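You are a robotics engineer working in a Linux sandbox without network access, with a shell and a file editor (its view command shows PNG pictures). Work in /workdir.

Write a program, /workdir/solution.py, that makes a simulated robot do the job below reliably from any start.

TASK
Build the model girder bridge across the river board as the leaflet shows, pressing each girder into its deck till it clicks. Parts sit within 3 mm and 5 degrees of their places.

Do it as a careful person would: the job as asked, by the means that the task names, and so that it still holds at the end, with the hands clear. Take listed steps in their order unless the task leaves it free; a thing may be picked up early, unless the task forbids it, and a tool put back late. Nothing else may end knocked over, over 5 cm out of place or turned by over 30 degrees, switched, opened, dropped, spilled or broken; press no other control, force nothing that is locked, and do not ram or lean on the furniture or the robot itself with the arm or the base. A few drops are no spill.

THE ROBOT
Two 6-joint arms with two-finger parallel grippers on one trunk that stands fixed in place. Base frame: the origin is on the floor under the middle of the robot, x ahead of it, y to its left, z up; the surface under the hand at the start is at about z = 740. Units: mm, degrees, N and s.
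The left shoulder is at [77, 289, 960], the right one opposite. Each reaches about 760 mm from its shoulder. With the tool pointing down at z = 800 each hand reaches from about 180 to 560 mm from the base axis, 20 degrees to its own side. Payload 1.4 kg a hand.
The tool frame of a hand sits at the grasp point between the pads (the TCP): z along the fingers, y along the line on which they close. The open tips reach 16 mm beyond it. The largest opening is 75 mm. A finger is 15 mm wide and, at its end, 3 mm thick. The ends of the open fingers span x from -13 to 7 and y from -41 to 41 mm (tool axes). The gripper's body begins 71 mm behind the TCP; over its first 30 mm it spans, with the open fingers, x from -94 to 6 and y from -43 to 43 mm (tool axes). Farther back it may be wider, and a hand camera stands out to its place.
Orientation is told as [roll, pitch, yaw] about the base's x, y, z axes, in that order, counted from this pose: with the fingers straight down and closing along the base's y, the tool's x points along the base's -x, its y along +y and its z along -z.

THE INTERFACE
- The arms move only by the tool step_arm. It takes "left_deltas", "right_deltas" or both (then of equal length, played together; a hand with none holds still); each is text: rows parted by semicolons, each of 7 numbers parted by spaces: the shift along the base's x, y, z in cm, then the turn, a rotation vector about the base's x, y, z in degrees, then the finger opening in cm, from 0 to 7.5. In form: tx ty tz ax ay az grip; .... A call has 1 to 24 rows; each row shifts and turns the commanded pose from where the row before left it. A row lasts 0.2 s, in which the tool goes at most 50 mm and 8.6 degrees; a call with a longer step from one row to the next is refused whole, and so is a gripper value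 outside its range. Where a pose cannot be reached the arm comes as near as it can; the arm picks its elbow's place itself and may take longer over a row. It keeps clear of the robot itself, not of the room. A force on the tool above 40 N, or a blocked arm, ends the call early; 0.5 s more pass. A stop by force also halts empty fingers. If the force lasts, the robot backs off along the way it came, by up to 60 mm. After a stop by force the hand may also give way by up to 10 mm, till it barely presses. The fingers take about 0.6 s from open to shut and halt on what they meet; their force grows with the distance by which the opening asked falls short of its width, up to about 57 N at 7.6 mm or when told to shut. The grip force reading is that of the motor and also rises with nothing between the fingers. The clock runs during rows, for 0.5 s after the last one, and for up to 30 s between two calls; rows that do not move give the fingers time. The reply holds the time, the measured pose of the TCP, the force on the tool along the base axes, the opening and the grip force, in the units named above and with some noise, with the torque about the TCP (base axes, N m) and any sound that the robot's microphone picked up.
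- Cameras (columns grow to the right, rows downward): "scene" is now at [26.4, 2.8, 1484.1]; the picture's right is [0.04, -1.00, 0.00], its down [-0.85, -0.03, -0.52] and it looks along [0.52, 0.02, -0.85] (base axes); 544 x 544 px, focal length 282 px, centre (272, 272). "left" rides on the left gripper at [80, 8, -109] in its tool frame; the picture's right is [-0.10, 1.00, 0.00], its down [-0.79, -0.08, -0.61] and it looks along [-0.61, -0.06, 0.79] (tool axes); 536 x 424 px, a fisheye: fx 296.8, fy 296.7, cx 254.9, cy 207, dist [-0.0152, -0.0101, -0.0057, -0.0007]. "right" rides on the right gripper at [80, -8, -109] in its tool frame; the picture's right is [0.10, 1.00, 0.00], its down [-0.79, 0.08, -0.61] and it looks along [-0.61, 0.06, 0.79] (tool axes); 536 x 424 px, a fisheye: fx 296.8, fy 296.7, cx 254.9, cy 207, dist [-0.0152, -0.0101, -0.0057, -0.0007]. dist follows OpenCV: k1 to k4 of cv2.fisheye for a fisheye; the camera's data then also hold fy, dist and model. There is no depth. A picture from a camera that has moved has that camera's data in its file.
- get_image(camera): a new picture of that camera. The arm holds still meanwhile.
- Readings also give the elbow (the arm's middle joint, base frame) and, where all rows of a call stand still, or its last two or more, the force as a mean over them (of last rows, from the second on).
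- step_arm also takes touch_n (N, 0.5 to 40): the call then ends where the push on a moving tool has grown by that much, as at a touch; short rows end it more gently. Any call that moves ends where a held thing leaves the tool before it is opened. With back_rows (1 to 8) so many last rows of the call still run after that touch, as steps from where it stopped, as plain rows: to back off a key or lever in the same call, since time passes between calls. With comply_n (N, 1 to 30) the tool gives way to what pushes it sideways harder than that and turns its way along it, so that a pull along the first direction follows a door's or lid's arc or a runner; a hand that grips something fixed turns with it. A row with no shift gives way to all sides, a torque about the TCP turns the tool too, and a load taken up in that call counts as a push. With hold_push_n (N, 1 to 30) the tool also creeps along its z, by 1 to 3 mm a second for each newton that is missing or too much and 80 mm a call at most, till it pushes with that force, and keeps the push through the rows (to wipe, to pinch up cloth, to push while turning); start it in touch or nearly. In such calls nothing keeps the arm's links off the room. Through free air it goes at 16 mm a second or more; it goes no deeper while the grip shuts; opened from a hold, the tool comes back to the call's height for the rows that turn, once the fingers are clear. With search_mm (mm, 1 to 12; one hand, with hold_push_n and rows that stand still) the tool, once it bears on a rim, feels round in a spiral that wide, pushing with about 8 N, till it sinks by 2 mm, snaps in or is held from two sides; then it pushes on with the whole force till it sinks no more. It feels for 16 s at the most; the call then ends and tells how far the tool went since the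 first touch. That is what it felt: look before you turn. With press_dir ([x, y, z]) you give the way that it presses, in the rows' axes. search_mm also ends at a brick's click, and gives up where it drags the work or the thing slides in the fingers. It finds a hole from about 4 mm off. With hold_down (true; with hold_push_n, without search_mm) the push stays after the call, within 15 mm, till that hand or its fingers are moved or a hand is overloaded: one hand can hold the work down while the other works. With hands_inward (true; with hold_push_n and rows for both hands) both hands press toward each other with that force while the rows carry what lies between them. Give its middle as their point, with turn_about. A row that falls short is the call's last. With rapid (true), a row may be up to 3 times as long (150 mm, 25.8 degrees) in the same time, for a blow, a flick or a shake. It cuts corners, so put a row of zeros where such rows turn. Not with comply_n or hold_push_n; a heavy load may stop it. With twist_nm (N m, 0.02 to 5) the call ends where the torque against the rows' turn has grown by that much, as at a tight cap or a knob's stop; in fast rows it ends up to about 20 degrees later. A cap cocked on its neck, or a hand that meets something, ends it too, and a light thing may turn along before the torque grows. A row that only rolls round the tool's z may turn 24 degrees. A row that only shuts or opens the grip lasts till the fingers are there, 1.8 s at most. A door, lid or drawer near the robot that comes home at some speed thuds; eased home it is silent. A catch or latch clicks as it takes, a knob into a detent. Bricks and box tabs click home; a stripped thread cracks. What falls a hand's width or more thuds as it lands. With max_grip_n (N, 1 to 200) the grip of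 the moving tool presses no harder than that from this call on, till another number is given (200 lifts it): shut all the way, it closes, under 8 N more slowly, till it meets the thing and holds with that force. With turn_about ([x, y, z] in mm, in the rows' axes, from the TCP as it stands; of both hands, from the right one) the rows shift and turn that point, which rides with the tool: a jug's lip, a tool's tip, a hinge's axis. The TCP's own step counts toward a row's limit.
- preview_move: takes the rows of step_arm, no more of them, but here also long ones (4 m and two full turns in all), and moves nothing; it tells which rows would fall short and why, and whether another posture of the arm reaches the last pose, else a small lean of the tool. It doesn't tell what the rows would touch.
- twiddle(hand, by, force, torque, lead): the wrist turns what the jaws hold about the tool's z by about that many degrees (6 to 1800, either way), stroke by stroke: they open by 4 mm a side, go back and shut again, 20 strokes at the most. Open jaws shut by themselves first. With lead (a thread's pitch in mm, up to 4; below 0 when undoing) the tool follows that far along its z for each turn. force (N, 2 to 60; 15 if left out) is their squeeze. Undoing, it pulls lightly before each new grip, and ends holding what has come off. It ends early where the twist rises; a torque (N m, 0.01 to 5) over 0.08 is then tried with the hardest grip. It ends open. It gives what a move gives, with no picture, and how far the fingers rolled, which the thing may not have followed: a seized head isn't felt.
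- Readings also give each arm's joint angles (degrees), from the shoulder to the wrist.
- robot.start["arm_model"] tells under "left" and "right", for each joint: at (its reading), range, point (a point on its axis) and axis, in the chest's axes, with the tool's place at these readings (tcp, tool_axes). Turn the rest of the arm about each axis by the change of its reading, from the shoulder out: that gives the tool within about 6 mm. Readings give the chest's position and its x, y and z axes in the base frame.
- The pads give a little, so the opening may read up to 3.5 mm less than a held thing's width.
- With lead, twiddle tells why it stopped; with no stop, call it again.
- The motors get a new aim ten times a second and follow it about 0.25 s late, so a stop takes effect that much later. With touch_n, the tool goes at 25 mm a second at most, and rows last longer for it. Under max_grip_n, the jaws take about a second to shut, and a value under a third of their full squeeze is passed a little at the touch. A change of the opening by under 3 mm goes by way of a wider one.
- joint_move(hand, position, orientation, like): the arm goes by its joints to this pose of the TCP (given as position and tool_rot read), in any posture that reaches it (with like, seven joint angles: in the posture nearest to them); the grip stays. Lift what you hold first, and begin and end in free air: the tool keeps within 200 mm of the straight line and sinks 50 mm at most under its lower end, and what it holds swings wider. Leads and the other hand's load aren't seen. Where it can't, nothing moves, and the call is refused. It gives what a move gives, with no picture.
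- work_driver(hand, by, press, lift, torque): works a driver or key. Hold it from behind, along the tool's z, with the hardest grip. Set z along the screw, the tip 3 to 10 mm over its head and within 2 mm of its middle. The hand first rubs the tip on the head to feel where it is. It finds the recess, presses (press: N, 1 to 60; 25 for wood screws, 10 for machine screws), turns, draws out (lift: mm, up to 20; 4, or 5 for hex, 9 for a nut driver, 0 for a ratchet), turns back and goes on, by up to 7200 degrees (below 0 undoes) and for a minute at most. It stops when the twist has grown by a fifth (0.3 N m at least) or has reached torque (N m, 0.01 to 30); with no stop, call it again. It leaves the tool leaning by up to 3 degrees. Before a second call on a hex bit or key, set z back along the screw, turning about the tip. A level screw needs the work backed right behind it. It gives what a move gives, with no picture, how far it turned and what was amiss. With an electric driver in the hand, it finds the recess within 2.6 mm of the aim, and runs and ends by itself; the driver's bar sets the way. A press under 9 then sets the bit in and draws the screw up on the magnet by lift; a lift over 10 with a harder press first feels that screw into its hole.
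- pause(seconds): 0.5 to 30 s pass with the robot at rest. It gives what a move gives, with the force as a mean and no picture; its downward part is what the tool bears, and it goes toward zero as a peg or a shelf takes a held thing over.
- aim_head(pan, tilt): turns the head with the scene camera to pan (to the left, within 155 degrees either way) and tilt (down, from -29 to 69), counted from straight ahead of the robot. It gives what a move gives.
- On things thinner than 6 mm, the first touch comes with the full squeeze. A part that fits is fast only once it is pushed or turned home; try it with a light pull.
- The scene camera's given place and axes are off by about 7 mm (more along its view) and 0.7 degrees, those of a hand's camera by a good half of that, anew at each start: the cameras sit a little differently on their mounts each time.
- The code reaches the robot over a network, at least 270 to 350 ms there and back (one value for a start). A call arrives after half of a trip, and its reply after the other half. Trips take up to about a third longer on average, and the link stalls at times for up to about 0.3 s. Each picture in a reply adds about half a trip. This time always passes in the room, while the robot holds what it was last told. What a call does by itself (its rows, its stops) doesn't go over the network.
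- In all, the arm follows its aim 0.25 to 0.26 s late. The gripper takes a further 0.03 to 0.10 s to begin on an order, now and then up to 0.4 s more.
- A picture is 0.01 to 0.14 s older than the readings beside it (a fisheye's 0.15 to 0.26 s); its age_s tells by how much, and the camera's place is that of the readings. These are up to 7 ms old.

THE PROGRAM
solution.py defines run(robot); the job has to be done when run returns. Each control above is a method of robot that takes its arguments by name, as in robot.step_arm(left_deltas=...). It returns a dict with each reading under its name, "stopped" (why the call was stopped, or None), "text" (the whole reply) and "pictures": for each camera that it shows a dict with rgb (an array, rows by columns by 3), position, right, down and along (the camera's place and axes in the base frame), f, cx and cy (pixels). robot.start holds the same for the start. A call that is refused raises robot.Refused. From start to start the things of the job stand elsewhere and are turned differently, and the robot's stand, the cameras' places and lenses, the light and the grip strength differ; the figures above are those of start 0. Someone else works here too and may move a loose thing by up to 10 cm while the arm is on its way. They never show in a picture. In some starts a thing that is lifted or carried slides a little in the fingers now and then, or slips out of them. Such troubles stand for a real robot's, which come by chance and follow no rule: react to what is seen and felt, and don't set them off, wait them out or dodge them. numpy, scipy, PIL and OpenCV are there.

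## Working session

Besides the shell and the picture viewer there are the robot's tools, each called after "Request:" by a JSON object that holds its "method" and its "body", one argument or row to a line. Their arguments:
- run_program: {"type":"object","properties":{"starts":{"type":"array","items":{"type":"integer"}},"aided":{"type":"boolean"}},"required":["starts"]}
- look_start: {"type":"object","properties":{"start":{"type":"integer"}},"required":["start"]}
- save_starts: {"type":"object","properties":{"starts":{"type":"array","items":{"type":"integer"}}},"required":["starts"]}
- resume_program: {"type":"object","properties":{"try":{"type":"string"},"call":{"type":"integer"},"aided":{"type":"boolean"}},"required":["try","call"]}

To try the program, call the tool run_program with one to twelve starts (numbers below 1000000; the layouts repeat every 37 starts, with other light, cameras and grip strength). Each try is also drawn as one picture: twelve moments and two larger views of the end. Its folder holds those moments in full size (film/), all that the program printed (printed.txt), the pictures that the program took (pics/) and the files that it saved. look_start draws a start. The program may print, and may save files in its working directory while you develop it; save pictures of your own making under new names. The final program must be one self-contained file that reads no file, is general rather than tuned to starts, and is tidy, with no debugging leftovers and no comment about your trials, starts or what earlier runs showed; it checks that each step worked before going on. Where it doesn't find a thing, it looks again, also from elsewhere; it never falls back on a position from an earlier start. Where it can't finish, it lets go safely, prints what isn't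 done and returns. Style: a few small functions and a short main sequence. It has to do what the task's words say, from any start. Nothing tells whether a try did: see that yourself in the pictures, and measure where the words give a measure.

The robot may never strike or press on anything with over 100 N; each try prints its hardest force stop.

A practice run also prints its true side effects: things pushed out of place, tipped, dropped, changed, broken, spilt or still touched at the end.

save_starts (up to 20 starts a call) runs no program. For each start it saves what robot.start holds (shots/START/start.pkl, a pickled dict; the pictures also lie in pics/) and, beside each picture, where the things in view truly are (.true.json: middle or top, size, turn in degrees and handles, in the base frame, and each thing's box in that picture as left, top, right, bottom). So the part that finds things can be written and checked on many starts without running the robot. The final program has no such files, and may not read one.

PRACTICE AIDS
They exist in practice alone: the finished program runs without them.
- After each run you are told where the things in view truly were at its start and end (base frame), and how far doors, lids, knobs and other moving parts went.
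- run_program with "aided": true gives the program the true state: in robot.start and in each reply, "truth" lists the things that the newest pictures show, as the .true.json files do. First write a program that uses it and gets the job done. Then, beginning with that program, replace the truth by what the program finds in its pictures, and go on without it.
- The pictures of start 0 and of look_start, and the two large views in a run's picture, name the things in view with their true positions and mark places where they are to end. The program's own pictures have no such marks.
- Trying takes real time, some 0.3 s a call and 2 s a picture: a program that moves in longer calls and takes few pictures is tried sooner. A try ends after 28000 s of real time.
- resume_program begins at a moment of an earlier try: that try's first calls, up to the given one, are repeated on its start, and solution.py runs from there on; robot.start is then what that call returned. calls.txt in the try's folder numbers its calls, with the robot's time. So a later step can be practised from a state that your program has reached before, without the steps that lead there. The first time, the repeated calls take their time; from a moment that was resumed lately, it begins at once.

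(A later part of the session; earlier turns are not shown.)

View /workdir/v/a.png

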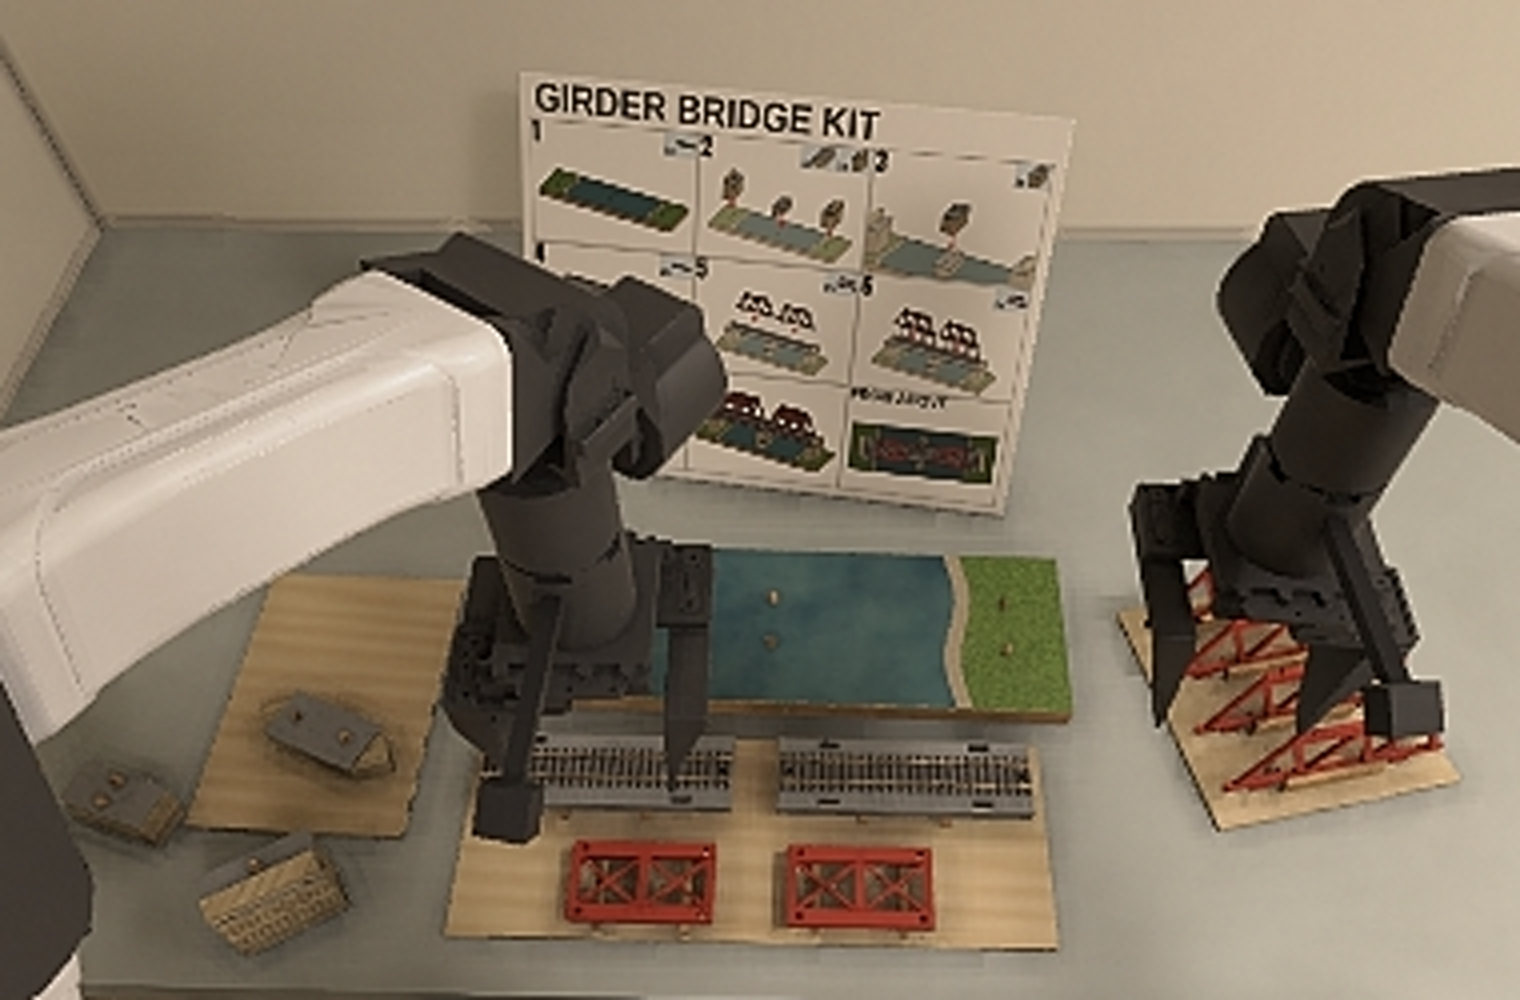

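View /workdir/v/b.png

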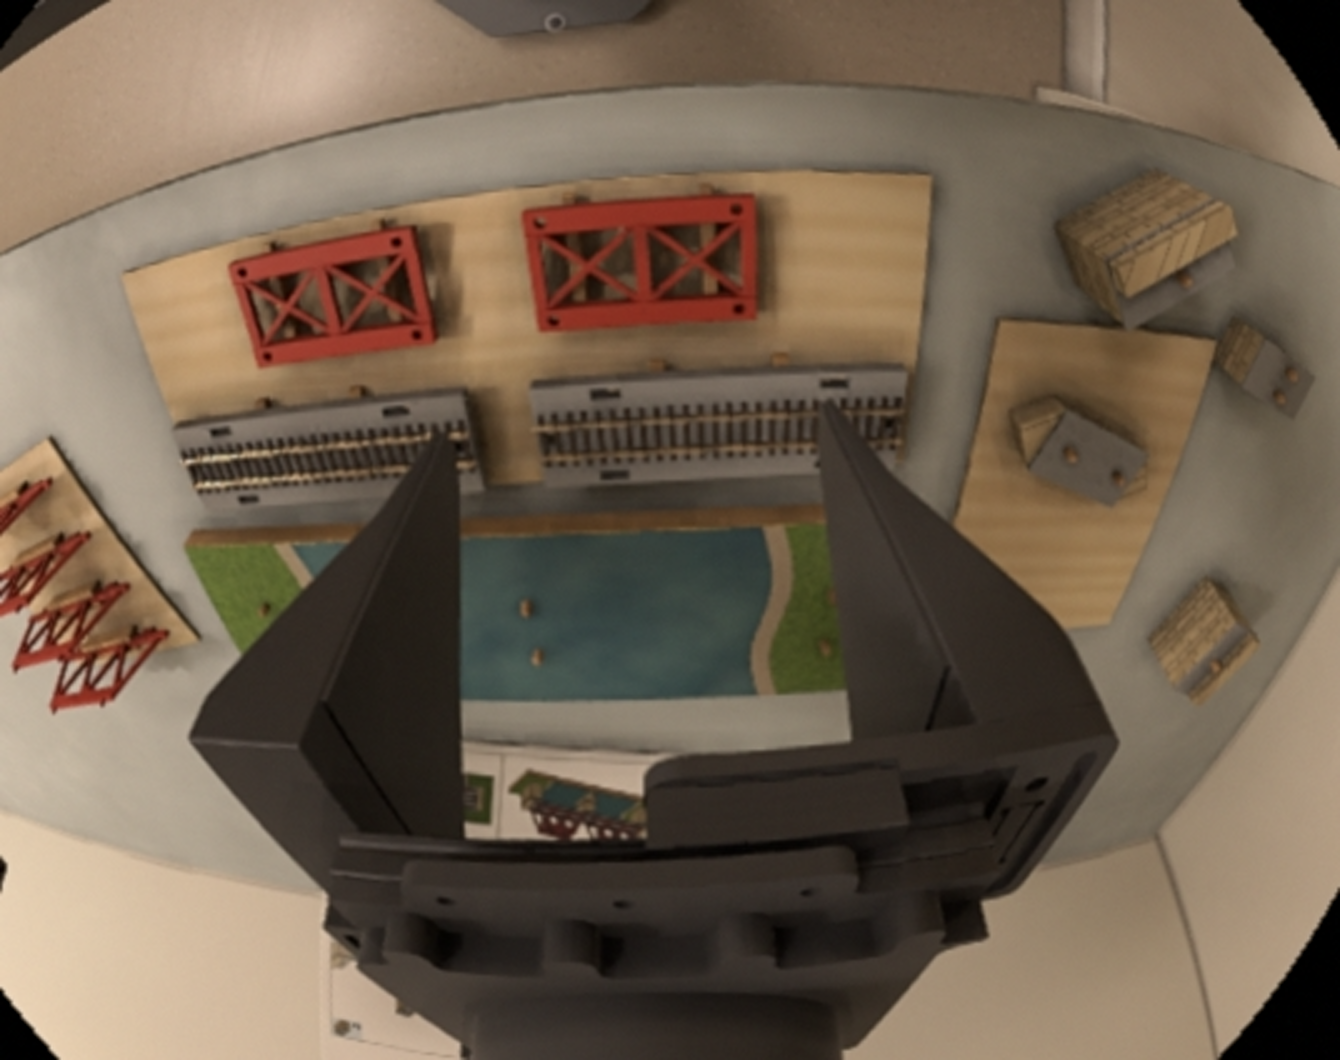

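```bash
cd /workdir; python3 - <<'E'
import json,pickle
import numpy as np, cv2
for s in range(40):
    th={}
    for c in ['scene','left','right']:
        for t in json.load(open(f'shots/{s}/pics/000_{c}.true.json'))['things']:
            th[(t['name'],tuple(t['centre']))]=t
    st=pickle.load(open(f'shots/{s}/start.pkl','rb'))
    o=[]
    ab={'river board':'RB','stone abutment':'A','pointed pier footing':'F','stone pier':'P','top bracing':'t','bridge deck':'d','lattice girder':'g','deck board':'DB','girder board':'GB','masonry board':'MB'}
    for k,t in sorted(th.items(),key=lambda kv:ab.get(kv[0][0],kv[0][0])):
        n=ab.get(t['name'],t['name'])
        if n=='g' and t['tilt']==0 and t['centre'][2]==787: o.append('g'); continue
        if n=='MB': continue
        o.append(f"{n}({t['centre'][0]:.0f},{t['centre'][1]:.0f},{t['foot_top_z'][0]:.0f};{t['yaw']:.0f}"+(f" T{t['tilt']}" if t['tilt'] else '')+')')
    print(s,' '.join(o))
ims=[cv2.resize(cv2.imread(f'shots/{s}/pics/000_scene.png')[100:400,40:504],None,fx=1,fy=1) for s in range(40)]
cv2.imwrite('v/a.png',np.vstack([np.hstack(ims[i*4:i*4+4]) for i in range(5)]))
cv2.imwrite('v/b.png',np.vstack([np.hstack(ims[i*4:i*4+4]) for i in range(5,10)]))
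E
```

```text
0 A(323,352,740;-149) A(625,528,740;63) DB(385,30,740;-90) F(455,352,746;-24) GB(518,-373,740;-76) P(392,484,740;162) RB(565,21,740;-91) d(428,-78,753;-90) d(428,138,753;-90) g g g g t(342,-45,753;-90) t(342,105,753;-90)
1 A(429,312,746;-105) A(374,420,740;-131) DB(435,30,740;-90) F(505,470,739;158 T5) GB(564,-329,740;-98) P(355,322,740;2) RB(635,35,740;-84) d(478,-78,753;-90) d(478,138,753;-90) g g g g t(392,-45,753;-90) t(392,105,753;-90)
2 A(349,590,740;89) A(559,604,740;82) DB(285,130,740;-90) F(210,412,740;-4) GB(405,-247,740;-99) P(288,396,746;-127) RB(472,133,740;-87) d(328,22,753;-90) d(328,238,753;-90) g g g g t(242,55,753;-90) t(242,205,753;-90)
3 A(687,215,740;74) A(654,383,740;157) DB(385,-70,740;-90) F(372,300,746;-67) GB(523,-451,740;-85) P(407,183,740;-84 T17) RB(579,-77,740;-92) d(317,-304,740;79 T3) d(428,38,753;-90) g g g g t(342,-145,753;-90) t(342,5,753;-90)
4 A(409,295,746;103) A(573,371,740;29) DB(240,-19,740;-91) F(221,416,738;-136 T6) GB(376,-381,740;-92) P(320,427,740;11 T6) RB(452,-23,740;-89) d(282,-127,753;-91) d(284,89,753;-91) g g g g t(197,-94,753;-91) t(198,56,753;-91)
5 A(473,492,740;11) A(398,307,746;122) DB(385,-20,740;-90) F(299,284,740;-16) GB(528,-374,740;-91) P(679,266,740;71) RB(594,-20,740;-92) d(428,-128,753;-90) d(428,88,753;-90) g g g g t(342,-95,753;-90) t(342,55,753;-90)
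6 A(507,456,746;88) A(676,568,740;-76) DB(385,80,740;-90) F(359,538,740;-99) GB(524,-306,740;-71) P(385,376,746;175) RB(570,80,740;-90) d(428,-28,753;-90) d(428,188,753;-90) g g g g t(342,5,753;-90) t(342,155,753;-90)
7 A(312,381,740;-153) A(391,492,740;-23 T5) DB(385,30,740;-90) F(466,383,746;-3) GB(517,-350,740;-77) P(621,406,740;-67 T7) RB(579,24,740;-89) d(428,-78,753;-90) d(428,138,753;-90) g g g g t(342,-45,753;-90) t(342,105,753;-90)
8 A(369,338,740;65 T6) A(599,526,740;-16 T6) DB(385,77,740;-89) F(496,505,739;-21 T6) GB(522,-307,740;-107) P(365,421,740;86 T7) RB(597,74,740;-87) d(321,-174,740;-100 T3) d(426,186,753;-89) g g g g t(343,1,753;-89) t(340,151,753;-89)
9 A(512,218,746;-89) A(650,429,740;-162) DB(435,-70,740;-90) F(413,348,739;-131 T6) GB(560,-454,740;-101) P(365,196,740;121) RB(647,-81,740;-93) d(478,-178,753;-90) d(478,38,753;-90) g g g g t(392,-145,753;-90) t(392,5,753;-90)
10 A(717,489,740;-140) A(467,450,746;-154) DB(392,28,740;-88) F(571,308,746;87) GB(519,-373,740;-89) P(408,294,746;94) RB(589,32,740;-94) d(439,-78,753;-88) d(431,137,753;-88) g g g g t(352,-48,753;-88) t(347,101,753;-88)
11 A(658,436,740;-4) A(505,315,746;17) F(514,503,740;95) GB(515,-349,740;-100) P(684,329,740;47) RB(594,17,740;-91) d(429,-79,753;-88) d(421,137,753;-88) g g g g t(341,-49,753;-88) t(336,101,753;-88)
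12 A(402,429,746;-117) A(562,499,740;-65) DB(285,130,740;-90) F(373,557,738;119 T9) GB(424,-274,740;-102) P(222,494,740;117) RB(498,137,740;-86) d(328,22,753;-90) d(328,238,753;-90) g g g g t(242,55,753;-90) t(242,205,753;-90)
13 A(293,438,740;68) A(476,437,740;5 T5) DB(285,-20,740;-90) F(463,283,746;-115) GB(423,-387,740;-87) P(589,339,740;139) RB(501,-14,740;-90) d(328,-128,753;-90) d(267,263,746;-118) g g g g t(242,-95,753;-90) t(242,55,753;-90)
14 A(324,379,740;-165) A(664,290,740;-147) DB(391,-22,740;-89) F(436,319,746;32) GB(516,-383,740;-79) P(567,482,740;-57) RB(583,-14,740;-94) d(436,-130,753;-89) d(432,86,753;-89) g g g g t(350,-98,753;-89) t(347,52,753;-89)
15 A(467,418,746;-111) A(552,580,740;-150) DB(285,80,740;-90) F(293,331,739;97 T11) GB(410,-325,740;-106) P(218,471,740;-150) RB(483,79,740;-86) d(328,-28,753;-90) d(328,188,753;-90) g g g g t(242,5,753;-90) t(242,155,753;-90)
16 A(677,277,740;84) A(539,442,740;179 T6) DB(385,-20,740;-90) F(371,456,740;-97) GB(517,-399,740;-105) P(419,259,746;-151) RB(584,-23,740;-91) d(306,-287,740;94 T2) d(428,88,753;-90) g g g g t(342,-95,753;-90) t(342,55,753;-90)
17 A(641,490,740;33) A(402,422,740;19 T6) DB(382,-19,740;-92) F(389,279,746;51) GB(523,-409,740;-82) P(548,495,740;99) RB(591,-12,740;-90) d(421,-166,743;-93 T6) d(429,87,753;-92) g g g g t(336,-92,753;-92) t(342,58,753;-92)
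18 A(452,248,746;91) A(523,480,740;140) DB(303,-21,740;-86) F(275,410,740;113) GB(422,-393,740;-85) P(494,368,746;-107) RB(488,-24,740;-90) d(352,-126,753;-86) d(339,90,753;-86) g g g g t(264,-98,753;-86) t(255,52,753;-86)
19 A(578,284,746;-48) A(494,235,746;-180) DB(381,-73,740;-85) F(593,419,740;-47) GB(526,-426,740;-86) P(381,189,746;65) RB(589,-78,740;-90) d(450,-190,753;94) d(414,39,753;-85) g g g g t(344,-151,753;-85) t(331,-2,753;-85)
20 A(661,412,740;-164) A(563,468,740;-27 T6) DB(385,30,740;-90) F(463,391,746;-24) GB(518,-371,740;-100) P(361,334,740;-104 T7) RB(587,40,740;-88) d(428,-78,753;-90) d(428,138,753;-90) g g g g t(342,-45,753;-90) t(342,105,753;-90)
21 A(376,326,740;83) A(673,439,740;156 T9) F(566,326,746;68) GB(565,-332,740;-90) P(536,430,746;0) RB(638,34,740;-91) d(490,-76,753;-93) d(500,139,753;-93) g g g g t(406,-39,753;-93) t(413,110,753;-93)
22 A(517,373,746;-90) A(337,451,746;8) DB(332,77,740;-89) F(414,391,746;-177) GB(461,-291,740;-89) P(377,568,740;-150) RB(530,75,740;-89) d(381,-55,753;-101) d(373,186,753;-89) g g g g t(290,1,753;-89) t(288,151,753;-89)
23 A(385,443,740;76 T11) A(606,403,740;-171) DB(285,-20,740;-90) F(375,303,746;-161) GB(422,-388,740;-91) P(259,391,740;17 T16) RB(482,-33,740;-89) d(328,-128,753;-90) d(328,88,753;-90) g g g g t(242,-95,753;-90) t(242,55,753;-90)
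24 A(711,394,740;-169) A(389,339,739;179 T89) DB(435,30,740;-90) F(524,394,746;-165) GB(569,-357,740;-85) P(381,442,740;171) RB(626,29,740;89) d(478,-78,753;-90) d(478,138,753;-90) g g g g t(392,-45,753;-90) t(392,105,753;-90)
25 A(677,363,740;82) A(402,500,740;-12 T8) DB(385,80,740;-90) F(556,423,746;-29) GB(530,-310,740;-100) P(328,350,740;-24) RB(581,78,740;-92) d(428,-28,753;-90) d(428,188,753;-90) g g g g t(342,5,753;-90) t(342,155,753;-90)
26 A(417,476,746;167) A(619,514,746;78) DB(392,126,740;-85) F(492,470,746;0) GB(522,-237,740;-105) P(478,640,740;-30) RB(584,139,740;-89) d(445,22,753;-85) d(425,237,753;-85) g g g g t(356,47,753;-85) t(343,196,753;-85)
27 A(515,431,740;-154) A(575,278,746;-54) F(477,240,746;172) GB(512,-446,740;-87) P(401,338,746;78) RB(570,-72,740;-91) d(426,-211,743;-93 T6) d(303,272,740;87) g g g g t(343,-143,753;-89) t(339,7,753;-89)
28 A(470,422,746;-146) A(688,493,740;79) DB(385,130,740;-90) F(375,562,739;-65 T8) GB(506,-235,740;-98) P(389,396,746;1) RB(570,130,740;-90) d(428,22,753;-90) d(428,238,753;-90) g g g g t(342,55,753;-90) t(342,205,753;-90)
29 A(576,318,746;8) A(617,418,740;-60 T7) DB(385,-20,740;-90) F(341,346,739;128 T4) GB(529,-393,740;-85) P(657,278,740;-27) RB(600,-6,740;-90) d(355,-270,740;-97 T3) d(432,114,753;77) g g g g t(342,-95,753;-90) t(342,55,753;-90)
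30 A(632,259,740;2) A(521,454,740;123) DB(335,-20,740;-90) F(500,254,746;-103) GB(477,-416,740;-93) P(380,361,746;-142) RB(551,-30,740;-90) d(290,-275,740;108 T2) d(260,222,740;86 T3) g g g g t(292,-95,753;-90) t(292,55,753;-90)
31 A(343,352,740;-99 T5) A(581,497,746;178) DB(385,80,740;-90) F(398,476,746;-169) GB(513,-307,740;-78) P(591,421,746;-91) RB(589,78,740;82) d(428,-28,753;-90) d(428,188,753;-90) g g g g t(342,5,753;-90) t(342,155,753;-90)
32 A(664,323,740;-115) A(534,303,746;175) DB(385,-70,740;-90) F(475,270,746;0) GB(506,-472,740;-93) P(682,224,740;13) RB(600,-66,740;-87) d(428,-178,753;-90) d(358,177,746;58) g g g g t(342,-145,753;-90) t(342,5,753;-90)
33 A(616,360,746;127) A(572,455,740;-44 T5) DB(385,-20,740;-90) F(355,307,740;98 T4) GB(528,-402,740;-82) P(365,401,740;124 T6) RB(564,-19,740;-91) d(326,-260,740;70 T3) d(428,88,753;-90) g g g g t(342,-95,753;-90) t(342,55,753;-90)
34 A(573,371,746;-145) A(689,456,740;59) DB(407,81,740;-88) F(479,530,740;5 T4) GB(517,-327,740;-93) P(317,392,740;8) RB(604,79,740;-87) d(453,-26,753;-88) d(448,251,746;-85 T3) g g g g t(366,4,753;-88) t(361,154,753;-88)
35 A(593,330,746;123) A(532,445,740;-131) DB(396,-19,740;-89) F(400,424,739;-69 T8) GB(508,-399,740;-96) P(402,268,746;155) RB(594,-20,740;-92) d(441,-126,753;-89) d(437,90,753;-89) g g g g t(354,-95,753;-89) t(351,55,753;-89)
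36 A(458,601,740;-52) A(593,548,740;-42 T5) F(340,383,739;82 T12) GB(458,-273,740;-107) P(362,548,746;43) RB(531,134,740;-91) d(385,-22,742;81 T6) d(378,238,753;-90) g g g g t(292,55,753;-90) t(292,205,753;-90)
37 A(323,352,740;-149) A(625,528,740;63) DB(385,30,740;-90) F(455,352,746;-24) GB(518,-373,740;-76) P(392,484,740;162) RB(565,21,740;-91) d(428,-78,753;-90) d(428,138,753;-90) g g g g t(342,-45,753;-90) t(342,105,753;-90)
38 A(429,312,746;-105) A(374,420,740;-131) DB(435,30,740;-90) F(505,470,739;159 T5) GB(565,-329,740;-98) P(355,322,740;2) RB(635,35,740;-84) d(478,-78,753;-90) d(478,138,753;-90) g g g g t(392,-45,753;-90) t(392,105,753;-90)
39 A(349,590,740;89) A(559,604,740;82) DB(285,130,740;-90) F(210,412,740;-4) GB(405,-247,740;-99) P(288,396,746;-127) RB(472,133,740;-87) d(328,22,753;-90) d(328,238,753;-90) g g g g t(242,55,753;-90) t(242,205,753;-90)
```

View /workdir/v/a.png

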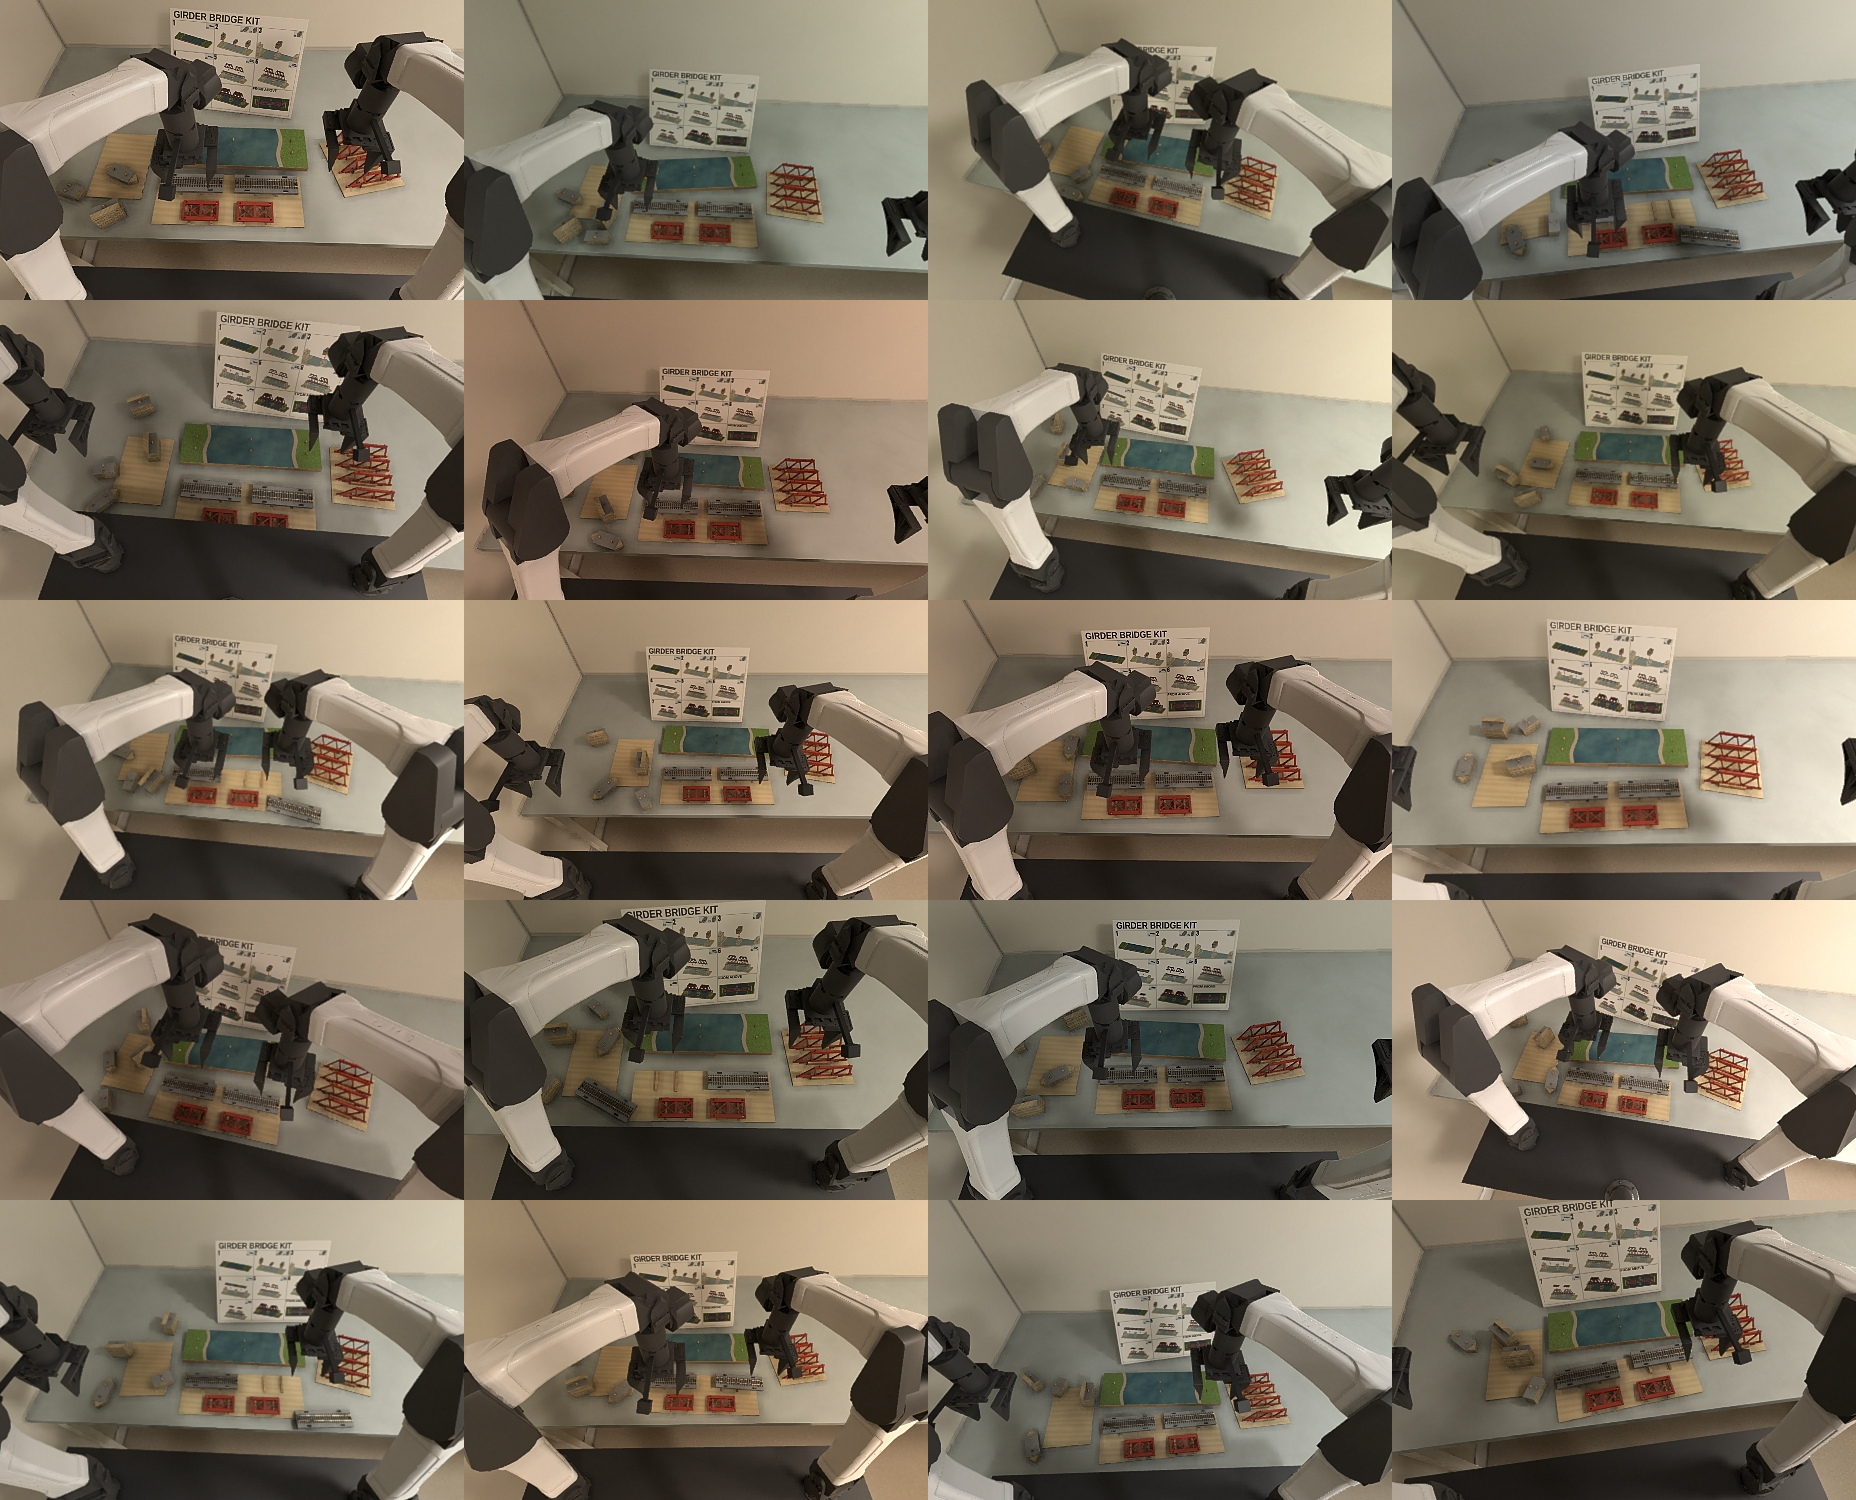

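```bash
cd /workdir; mkdir -p dev; cat > dev/exlib.py <<'E'
import numpy as np, pickle
from scipy.spatial.transform import Rotation as Rot
R0=np.diag([-1.,1,-1])
def rpy(r): return Rot.from_euler('xyz',r,degrees=True).as_matrix()@R0
LOG=[]
class H:
    def __init__(s,robot,side):
        s.r=robot; s.side=side; s.last=robot.start; s.grip=7.5
        s.cp,s.cR=s.pose()
    def pose(s):
        return np.array(s.last[s.side+'_position']),rpy(s.last[s.side+'_tool_rot'])
    def step(s,rows,**k):
        txt=';'.join(' '.join('%.4f'%v for v in r) for r in rows)
        s.last=s.r.step_arm(**{s.side+'_deltas':txt},**k)
        LOG.append(('step',s.side,rows,k,s.last))
        return s.last
    def go(s,p,R,grip=None,mm=40,deg=7,**k):
        if grip is not None: s.grip=grip
        p0,Ra=s.cp,s.cR
        d=np.array(p,float)-p0; w=Rot.from_matrix(R@Ra.T).as_rotvec(degrees=True)
        n=int(max(1,np.ceil(np.linalg.norm(d)/mm),np.ceil(np.linalg.norm(w)/deg)))
        rows=[[*(d/n/10),*(w/n),s.grip]]*n
        for i in range(0,n,24): r=s.step(rows[i:i+24],**k)
        s.cp,s.cR=np.array(p,float),R
        q,Q=s.pose()
        print(s.side,'go',np.round(p,1),'err',np.round(q-p,1),np.round(Rot.from_matrix(Q@R.T).as_rotvec(degrees=True),1),'stop',r['stopped'],'F',r[s.side+'_ft_force'],'j',r[s.side+'_joint angles'],list(r.get('pictures',{})),r['t'])
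        return r
    def pic(s,tag,cam=None):
        r=s.r.get_image(camera=cam or s.side)
        LOG.append(('pic',cam or s.side,tag,None,r))
        return r
def save():
    pickle.dump(LOG,open('log.pkl','wb'))
E
cat dev/exlib.py > solution.py; cat >> solution.py <<'E'
def run(robot):
    L=H(robot,'left');R=H(robot,'right')
    print(robot.start['text']); print(robot.start.keys())
    print([m for m in dir(robot) if not m.startswith('_')])
    try:
        r=L.go([300,350,1000],rpy([0,0,0]))
        print(r['text'])
        r=R.go([350,-150,1000],rpy([0,0,0]))
        r=R.pic('a'); print(r['text']); print(r.keys()); print(r['truth'])
        for z in (1000,930,870):
            for y in (-130,-40,50):
                R.go([500-(1000-z)*0.2,y,z],rpy([0,-50,0]))
                R.pic('leaf')
        R.go([400,-100,1000],rpy([0,0,0]))
    finally:
        save()
E
```

```text
(no output)
```

Request:
{"method": "run_program", "body": {
  "starts": [4],
  "aided": true
}}

```text
start 4: the program ran to its end; ended at 26 s after 22 calls; force stops 0; side effects: none; picture: runs/004_start4/film.png
truly, at the start (base frame, mm): river board middle [452.0, -23.0, 755.0], turned -89.0 degrees; stone abutment middle [409.0, 295.0, 779.0], turned 103.0 degrees; stone abutment middle [573.0, 371.0, 773.0], turned 29.0 degrees; pointed pier footing middle [221.0, 416.0, 759.0], turned -136.0 degrees; stone pier middle [320.0, 427.0, 766.0], turned 11.0 degrees; top bracing middle [197.0, -94.0, 757.0], turned -91.0 degrees; top bracing middle [198.0, 56.0, 757.0], turned -91.0 degrees; bridge deck middle [282.0, -127.0, 760.0], turned -91.0 degrees; bridge deck middle [284.0, 89.0, 760.0], turned -91.0 degrees; lattice girder middle [301.0, -378.0, 787.0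], turned -92.0 degrees; lattice girder middle [351.0, -380.0, 787.0], turned -92.0 degrees; lattice girder middle [400.0, -382.0, 787.0], turned -92.0 degrees; lattice girder middle [450.0, -384.0, 787.0], turned -92.0 degrees; masonry board middle [345.0, 320.0, 743.0], turned -90.0 degrees; girder board middle [376.0, -381.0, 750.0], turned -92.0 degrees; deck board middle [240.0, -19.0, 746.0], turned -91.0 degrees
truly, at the end (base frame, mm): river board middle [452.0, -23.0, 755.0], turned -89.0 degrees; stone abutment middle [409.0, 295.0, 779.0], turned 103.0 degrees; stone abutment middle [573.0, 371.0, 773.0], turned 29.0 degrees; pointed pier footing middle [221.0, 416.0, 759.0], turned -136.0 degrees; stone pier middle [320.0, 427.0, 766.0], turned 11.0 degrees; top bracing middle [197.0, -94.0, 757.0], turned -91.0 degrees; top bracing middle [198.0, 56.0, 757.0], turned -91.0 degrees; bridge deck middle [282.0, -127.0, 760.0], turned -91.0 degrees; bridge deck middle [284.0, 89.0, 760.0], turned -91.0 degrees; lattice girder middle [301.0, -378.0, 787.0], turned -92.0 degrees; lattice girder middle [351.0, -380.0, 787.0], turned -92.0 degrees; lattice girder middle [400.0, -382.0, 787.0], turned -92.0 degrees; lattice girder middle [450.0, -384.0, 787.0], turned -92.0 degrees; masonry board middle [345.0, 320.0, 743.0], turned -90.0 degrees; deck board middle [240.0, -19.0, 746.0], turned -91.0 degrees; bridge leaflet middle [688.0, -94.0, 873.0], turned -94.0 degrees
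 768.0]}, {'name': 'lattice girder', 'centre': [301.0, -378.0, 787.0], 'size': [170.0, 5.0, 81.0], 'yaw': -92.0, 'tilt': 0, 'foot_top_z': [747.0, 828.0]}, {'name': 'lattice girder', 'centre': [351.0, -380.0, 787.0], 'size': [170.0, 5.0, 81.0], 'yaw': -92.0, 'tilt': 0, 'foot_top_z': [747.0, 828.0]}, {'name': 'lattice girder', 'centre': [400.0, -382.0, 787.0], 'size': [170.0, 5.0, 81.0], 'yaw': -92.0, 'tilt': 0, 'foot_top_z': [747.0, 828.0]}, {'name': 'lattice girder', 'centre': [450.0, -384.0, 787.0], 'size': [170.0, 5.0, 81.0], 'yaw': -92.0, 'tilt': 0, 'foot_top_z': [747.0, 828.0]}, {'name': 'masonry board', 'centre': [345.0, 320.0, 743.0], 'size': [160.0, 235.0, 6.0], 'yaw': -90.0, 'tilt': 0, 'foot_top_z': [740.0, 746.0]}, {'name': 'deck board', 'centre': [240.0, -19.0, 746.0], 'size': [420.0, 160.0, 13.0], 'yaw': -91.0, 'tilt': 0, 'foot_top_z': [740.0, 753.0]}, {'name': 'girder board', 'centre': [376.0, -381.0, 750.0], 'size': [190.0, 200.0, 21.0], 'yaw': -92.0, 'tilt': 0, 'foot_top_z': [740.0, 761.0]}]
right go [ 500. -130. 1000.] err [-0.8 -0.7 -1.6] [ 0.2  0.5 -0.2] stop None F [0.2, 1.3, 0.7] j [26.3, 12.3, 0.0, 97.6, 23.6, 109.7, 18.1] [] 5.6
right go [ 500.  -40. 1000.] err [ 1.6 -0.3  1.6] [ 0.3 -0.   0.2] stop None F [-4.9, -3.6, -2.6] j [37.1, 23.7, 0.0, 81.5, 31.1, 117.2, 25.9] [] 7.6
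right go [ 500.   50. 1000.] err [1.9 0.7 1.7] [0.3 0.1 0.2] stop None F [-6.5, -6.5, -2.8] j [45.5, 41.0, 0.0, 53.6, 45.4, 122.7, 33.2] [] 9.8
right go [ 486. -130.  930.] err [-2.2  0.1 -1.3] [-0.1  0.4 -0.4] stop None F [4.2, 2.7, 0.7] j [27.7, 13.4, 0.0, 112.6, 7.9, 111.0, 19.0] [] 12.1
right go [486. -40. 930.] err [-0.3  1.2  1. ] [ 0.2 -0.2  0.4] stop None F [-3.8, -3.6, -0.7] j [38.6, 23.6, 0.0, 97.9, 15.1, 118.3, 26.8] [] 14.2
right go [486.  50. 930.] err [ 0.2 -1.1  2. ] [ 0.2 -0.2  0.3] stop None F [-4.8, -5.2, -0.9] j [46.8, 37.6, 0.0, 75.4, 27.4, 123.7, 34.0] [] 16.2
right go [ 474. -130.  870.] err [-2.2  0.4  2.8] [-0.1  0.1 -0.2] stop None F [3.9, 2.5, -0.4] j [28.7, 17.3, 0.0, 122.2, -5.6, 111.7, 19.4] [] 18.6
right go [474. -40. 870.] err [ 2.2 -1.9  2.5] [ 0.2 -0.2  0.4] stop None F [-3.3, -3.7, 0.8] j [39.1, 27.0, 0.0, 107.3, 2.4, 118.6, 27.2] [] 20.6
right go [474.  50. 870.] err [ 2.1 -2.4  2. ] [ 0.2 -0.1  0.4] stop None F [-5.2, -4.7, 0.8] j [47.6, 39.6, 0.0, 86.0, 15.2, 124.1, 34.7] [] 22.6
right go [ 400 -100 1000] err [  5.8   9.3 -10.4] [ 0.  -4.2  0. ] stop None F [-5.2, -2.4, -1.8] j [29.0, 38.2, 0.0, 50.6, 87.6, 92.1, 28.9] [] 25.7
```

```bash
cd /workdir; ls -R runs/004_start4 | head -50; head -c 3500 runs/004_start4/printed.txt; cat runs/004_start4/calls.txt | cut -c1-200 | head
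```

```text
runs/004_start4:
calls.txt
film
film.png
log.pkl
pics
printed.txt
solution.py

runs/004_start4/film:
00_0s.png
01_0s.png
02_6s.png
03_6s.png
04_12s.png
05_12s.png
06_19s.png
07_19s.png
08_26s.png
09_26s.png
10_26s.png
11_26s.png

runs/004_start4/pics:
000_left.json
000_left.png
000_right.json
000_right.png
000_scene.json
000_scene.png
003_right.json
003_right.png
006_right.json
006_right.png
008_right.json
008_right.png
010_right.json
010_right.png
013_right.json
013_right.png
015_right.json
015_right.png
017_right.json
017_right.png
020_right.json
020_right.png
022_right.json
022_right.png
024_right.json
024_right.png
t: 0.0
left_position: [281.9, 426.2, 959.2]
left_tool_rot: [0.3, 0.4, 0.3]
left_ft_force: [0.3, -0.3, -0.3]
left_ft_torque: [0.05, 0.0, -0.03]
left_grip_width: 74.8
left_grasp_force: 0.0
left_joint angles: [-25.2, 5.2, 0.0, 103.9, 71.1, 90.4, -24.9]
left_elbow: [101.6, 315.5, 1223.3]
right_position: [340.9, -198.8, 962.5]
right_tool_rot: [0.3, -0.1, 0.2]
right_ft_force: [-0.6, 0.1, 0.1]
right_ft_torque: [-0.03, 0.01, 0.02]
right_grip_width: 75.1
right_grasp_force: 0.0
right_joint angles: [17.2, 14.9, 0.0, 91.7, 73.2, 89.7, 17.0]
right_elbow: [143.7, -274.4, 1213.8]
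chest position: [-0.0, -0.0, 960.0]
chest axes: [[1.0, 0.0, 0.0], [0.0, 1.0, 0.0], [0.0, 0.0, 1.0]]
head pan, tilt: [4.3, 65.0]
dict_keys(['stopped', 'text', 't', 'left_position', 'left_tool_rot', 'left_ft_force', 'left_ft_torque', 'left_grip_width', 'left_grasp_force', 'left_joint angles', 'left_elbow', 'right_position', 'right_tool_rot', 'right_ft_force', 'right_ft_torque', 'right_grip_width', 'right_grasp_force', 'right_joint angles', 'right_elbow', 'chest position', 'chest axes', 'head pan, tilt', 'truth', 'pictures', 'arm_model'])
['Refused', 'start']
left go [ 300  350 1000] err [0.3 0.7 1.6] [ 0.2 -0.2 -0.1] stop None F [-0.2, 0.3, -0.5] j [-10.0, 3.5, 0.0, 96.0, 80.2, 90.2, -10.2] [] 1.3
t: 1.3
left_position: [300.3, 350.7, 1001.6]
left_tool_rot: [0.2, -0.2, -0.1]
left_ft_force: [-0.2, 0.3, -0.5]
left_ft_torque: [0.0, -0.04, -0.03]
left_grip_width: 74.8
left_grasp_force: 0.1
left_joint angles: [-10.0, 3.5, 0.0, 96.0, 80.2, 90.2, -10.2]
left_elbow: [96.3, 304.6, 1225.9]
right_position: [340.9, -198.8, 962.6]
right_tool_rot: [0.3, -0.1, 0.2]
right_ft_force: [0.9, -0.6, 0.1]
right_ft_torque: [0.01, 0.0, 0.0]
right_grip_width: 75.1
right_grasp_force: 0.0
right_joint angles: [17.2, 14.9, 0.0, 91.7, 73.2, 89.7, 17.0]
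right_elbow: [143.7, -274.4, 1213.8]
left joints allow a turn about the tool's z of: [110.0, -130.0]
chest position: [-0.0, -0.0, 960.0]
chest axes: [[1.0, 0.0, 0.0], [0.0, 1.0, 0.0], [0.0, 0.0, 1.0]]
head pan, tilt: [4.3, 65.0]
right go [ 350 -150 1000] err [-1.7 -2.2 -1.2] [0.2 0.1 0.1] stop None F [-4.5, -1.5, -2.8] j [23.9, 20.8, 0.0, 75.7, 83.6, 89.8, 23.8] [] 2.6
taken
dict_keys(['stopped', 'text', 'taken', 'truth', 'pictures'])
[{'name': 'river board', 'centre': [452.0, -23.0, 755.0], 'size': [460.0, 150.0, 30.0], 'yaw': -89.0, 'tilt': 0, 'foot_top_z': [740.0, 770.0]}, {'name': 'stone abutment', 'centre': [409.0, 295.0, 779.0], 'size': [40.0, 76.0, 66.0], 'yaw': 103.0, 'tilt': 0, 'foot_top_z': [746.0, 812.0]}, {'name': 'stone abutment', 'centre': [573.0, 371.0, 773.0], 'size': [40.0, 76.0, 66.0], 'yaw': 29.0, 'tilt': 0, 'foot_top_z': [740.0, 806.0]}, {'name': 'pointed pier footing', 'centre': [221.0, 416.0, 759.0], 'size': [42.0, 116.0, 29.0], 'yaw': -136.0, 'tilt': 6, 'foot_top_z': [738.0, 779.0]}, {'name': 'stone pier', 'centre': [320.0, 427.0, 766.0], 'size': [34.0, 68.0, 45.0], 'yaw': 11.0, 'tilt': 6, 'foot_top_z': [740.0, 792.0]}, {'name': 'top bracing', 'centre': [197.0, -94.0, 757.0], 'size': [100.0, 58.0, 8.0], 'yaw': -91.0, 'tilt': 0, 'foot_top_z': [753.0, 761.0]}, {'name': 'top bracing', 'centre': [198.0, 56.0, 757.0], 'size': [100.0, 58.0, 8.0], 'yaw': -91.0, 'tilt': 0, 'foot_top_z': [753.0, 761.0]}, {'name': 'bridge deck', 'centre': [282.0, -127.0, 760.0], 'size': [183.0, 58.0, 15.0], 'yaw': -91.0, 'tilt': 0, 'foot_top_z': [753.0, 768.0]}, {'name': 'bridge deck', 'centre': [284.0, 89.0, 760.0], 'size': [183.0, 58.0, 15.0], 'yaw': -91.0, 'tilt1 1.3 s step_arm
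2 2.6 s step_arm
3 2.9 s get_image
4 5.6 s step_arm
5 6.0 s get_image
6 7.6 s step_arm
7 8.0 s get_image
8 9.8 s step_arm
9 10.1 s get_image
10 12.1 s step_arm
```

View /workdir/runs/004_start4/film.png

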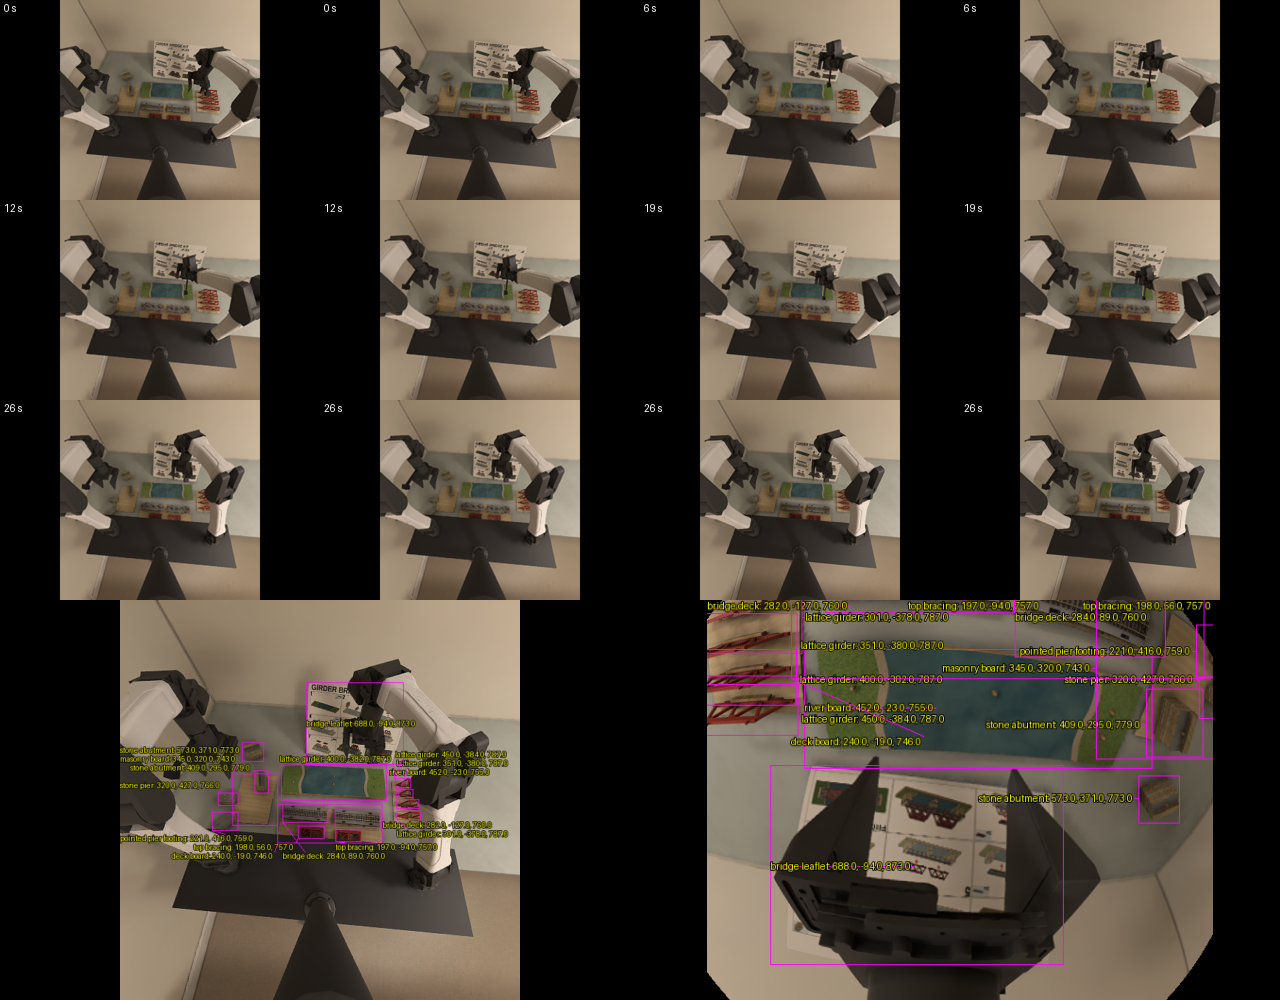

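```bash
cd /workdir; python3 - <<'E'
import cv2,numpy as np
ims=[cv2.imread(f'runs/004_start4/pics/{n:03d}_right.png')[::-1,::-1] for n in (6,8,13,15)]
cv2.imwrite('v/a.png',cv2.resize(np.vstack([np.hstack(ims[:2]),np.hstack(ims[2:])]),None,fx=1.6,fy=1.6,interpolation=cv2.INTER_CUBIC))
E
```

```text
(no output)
```

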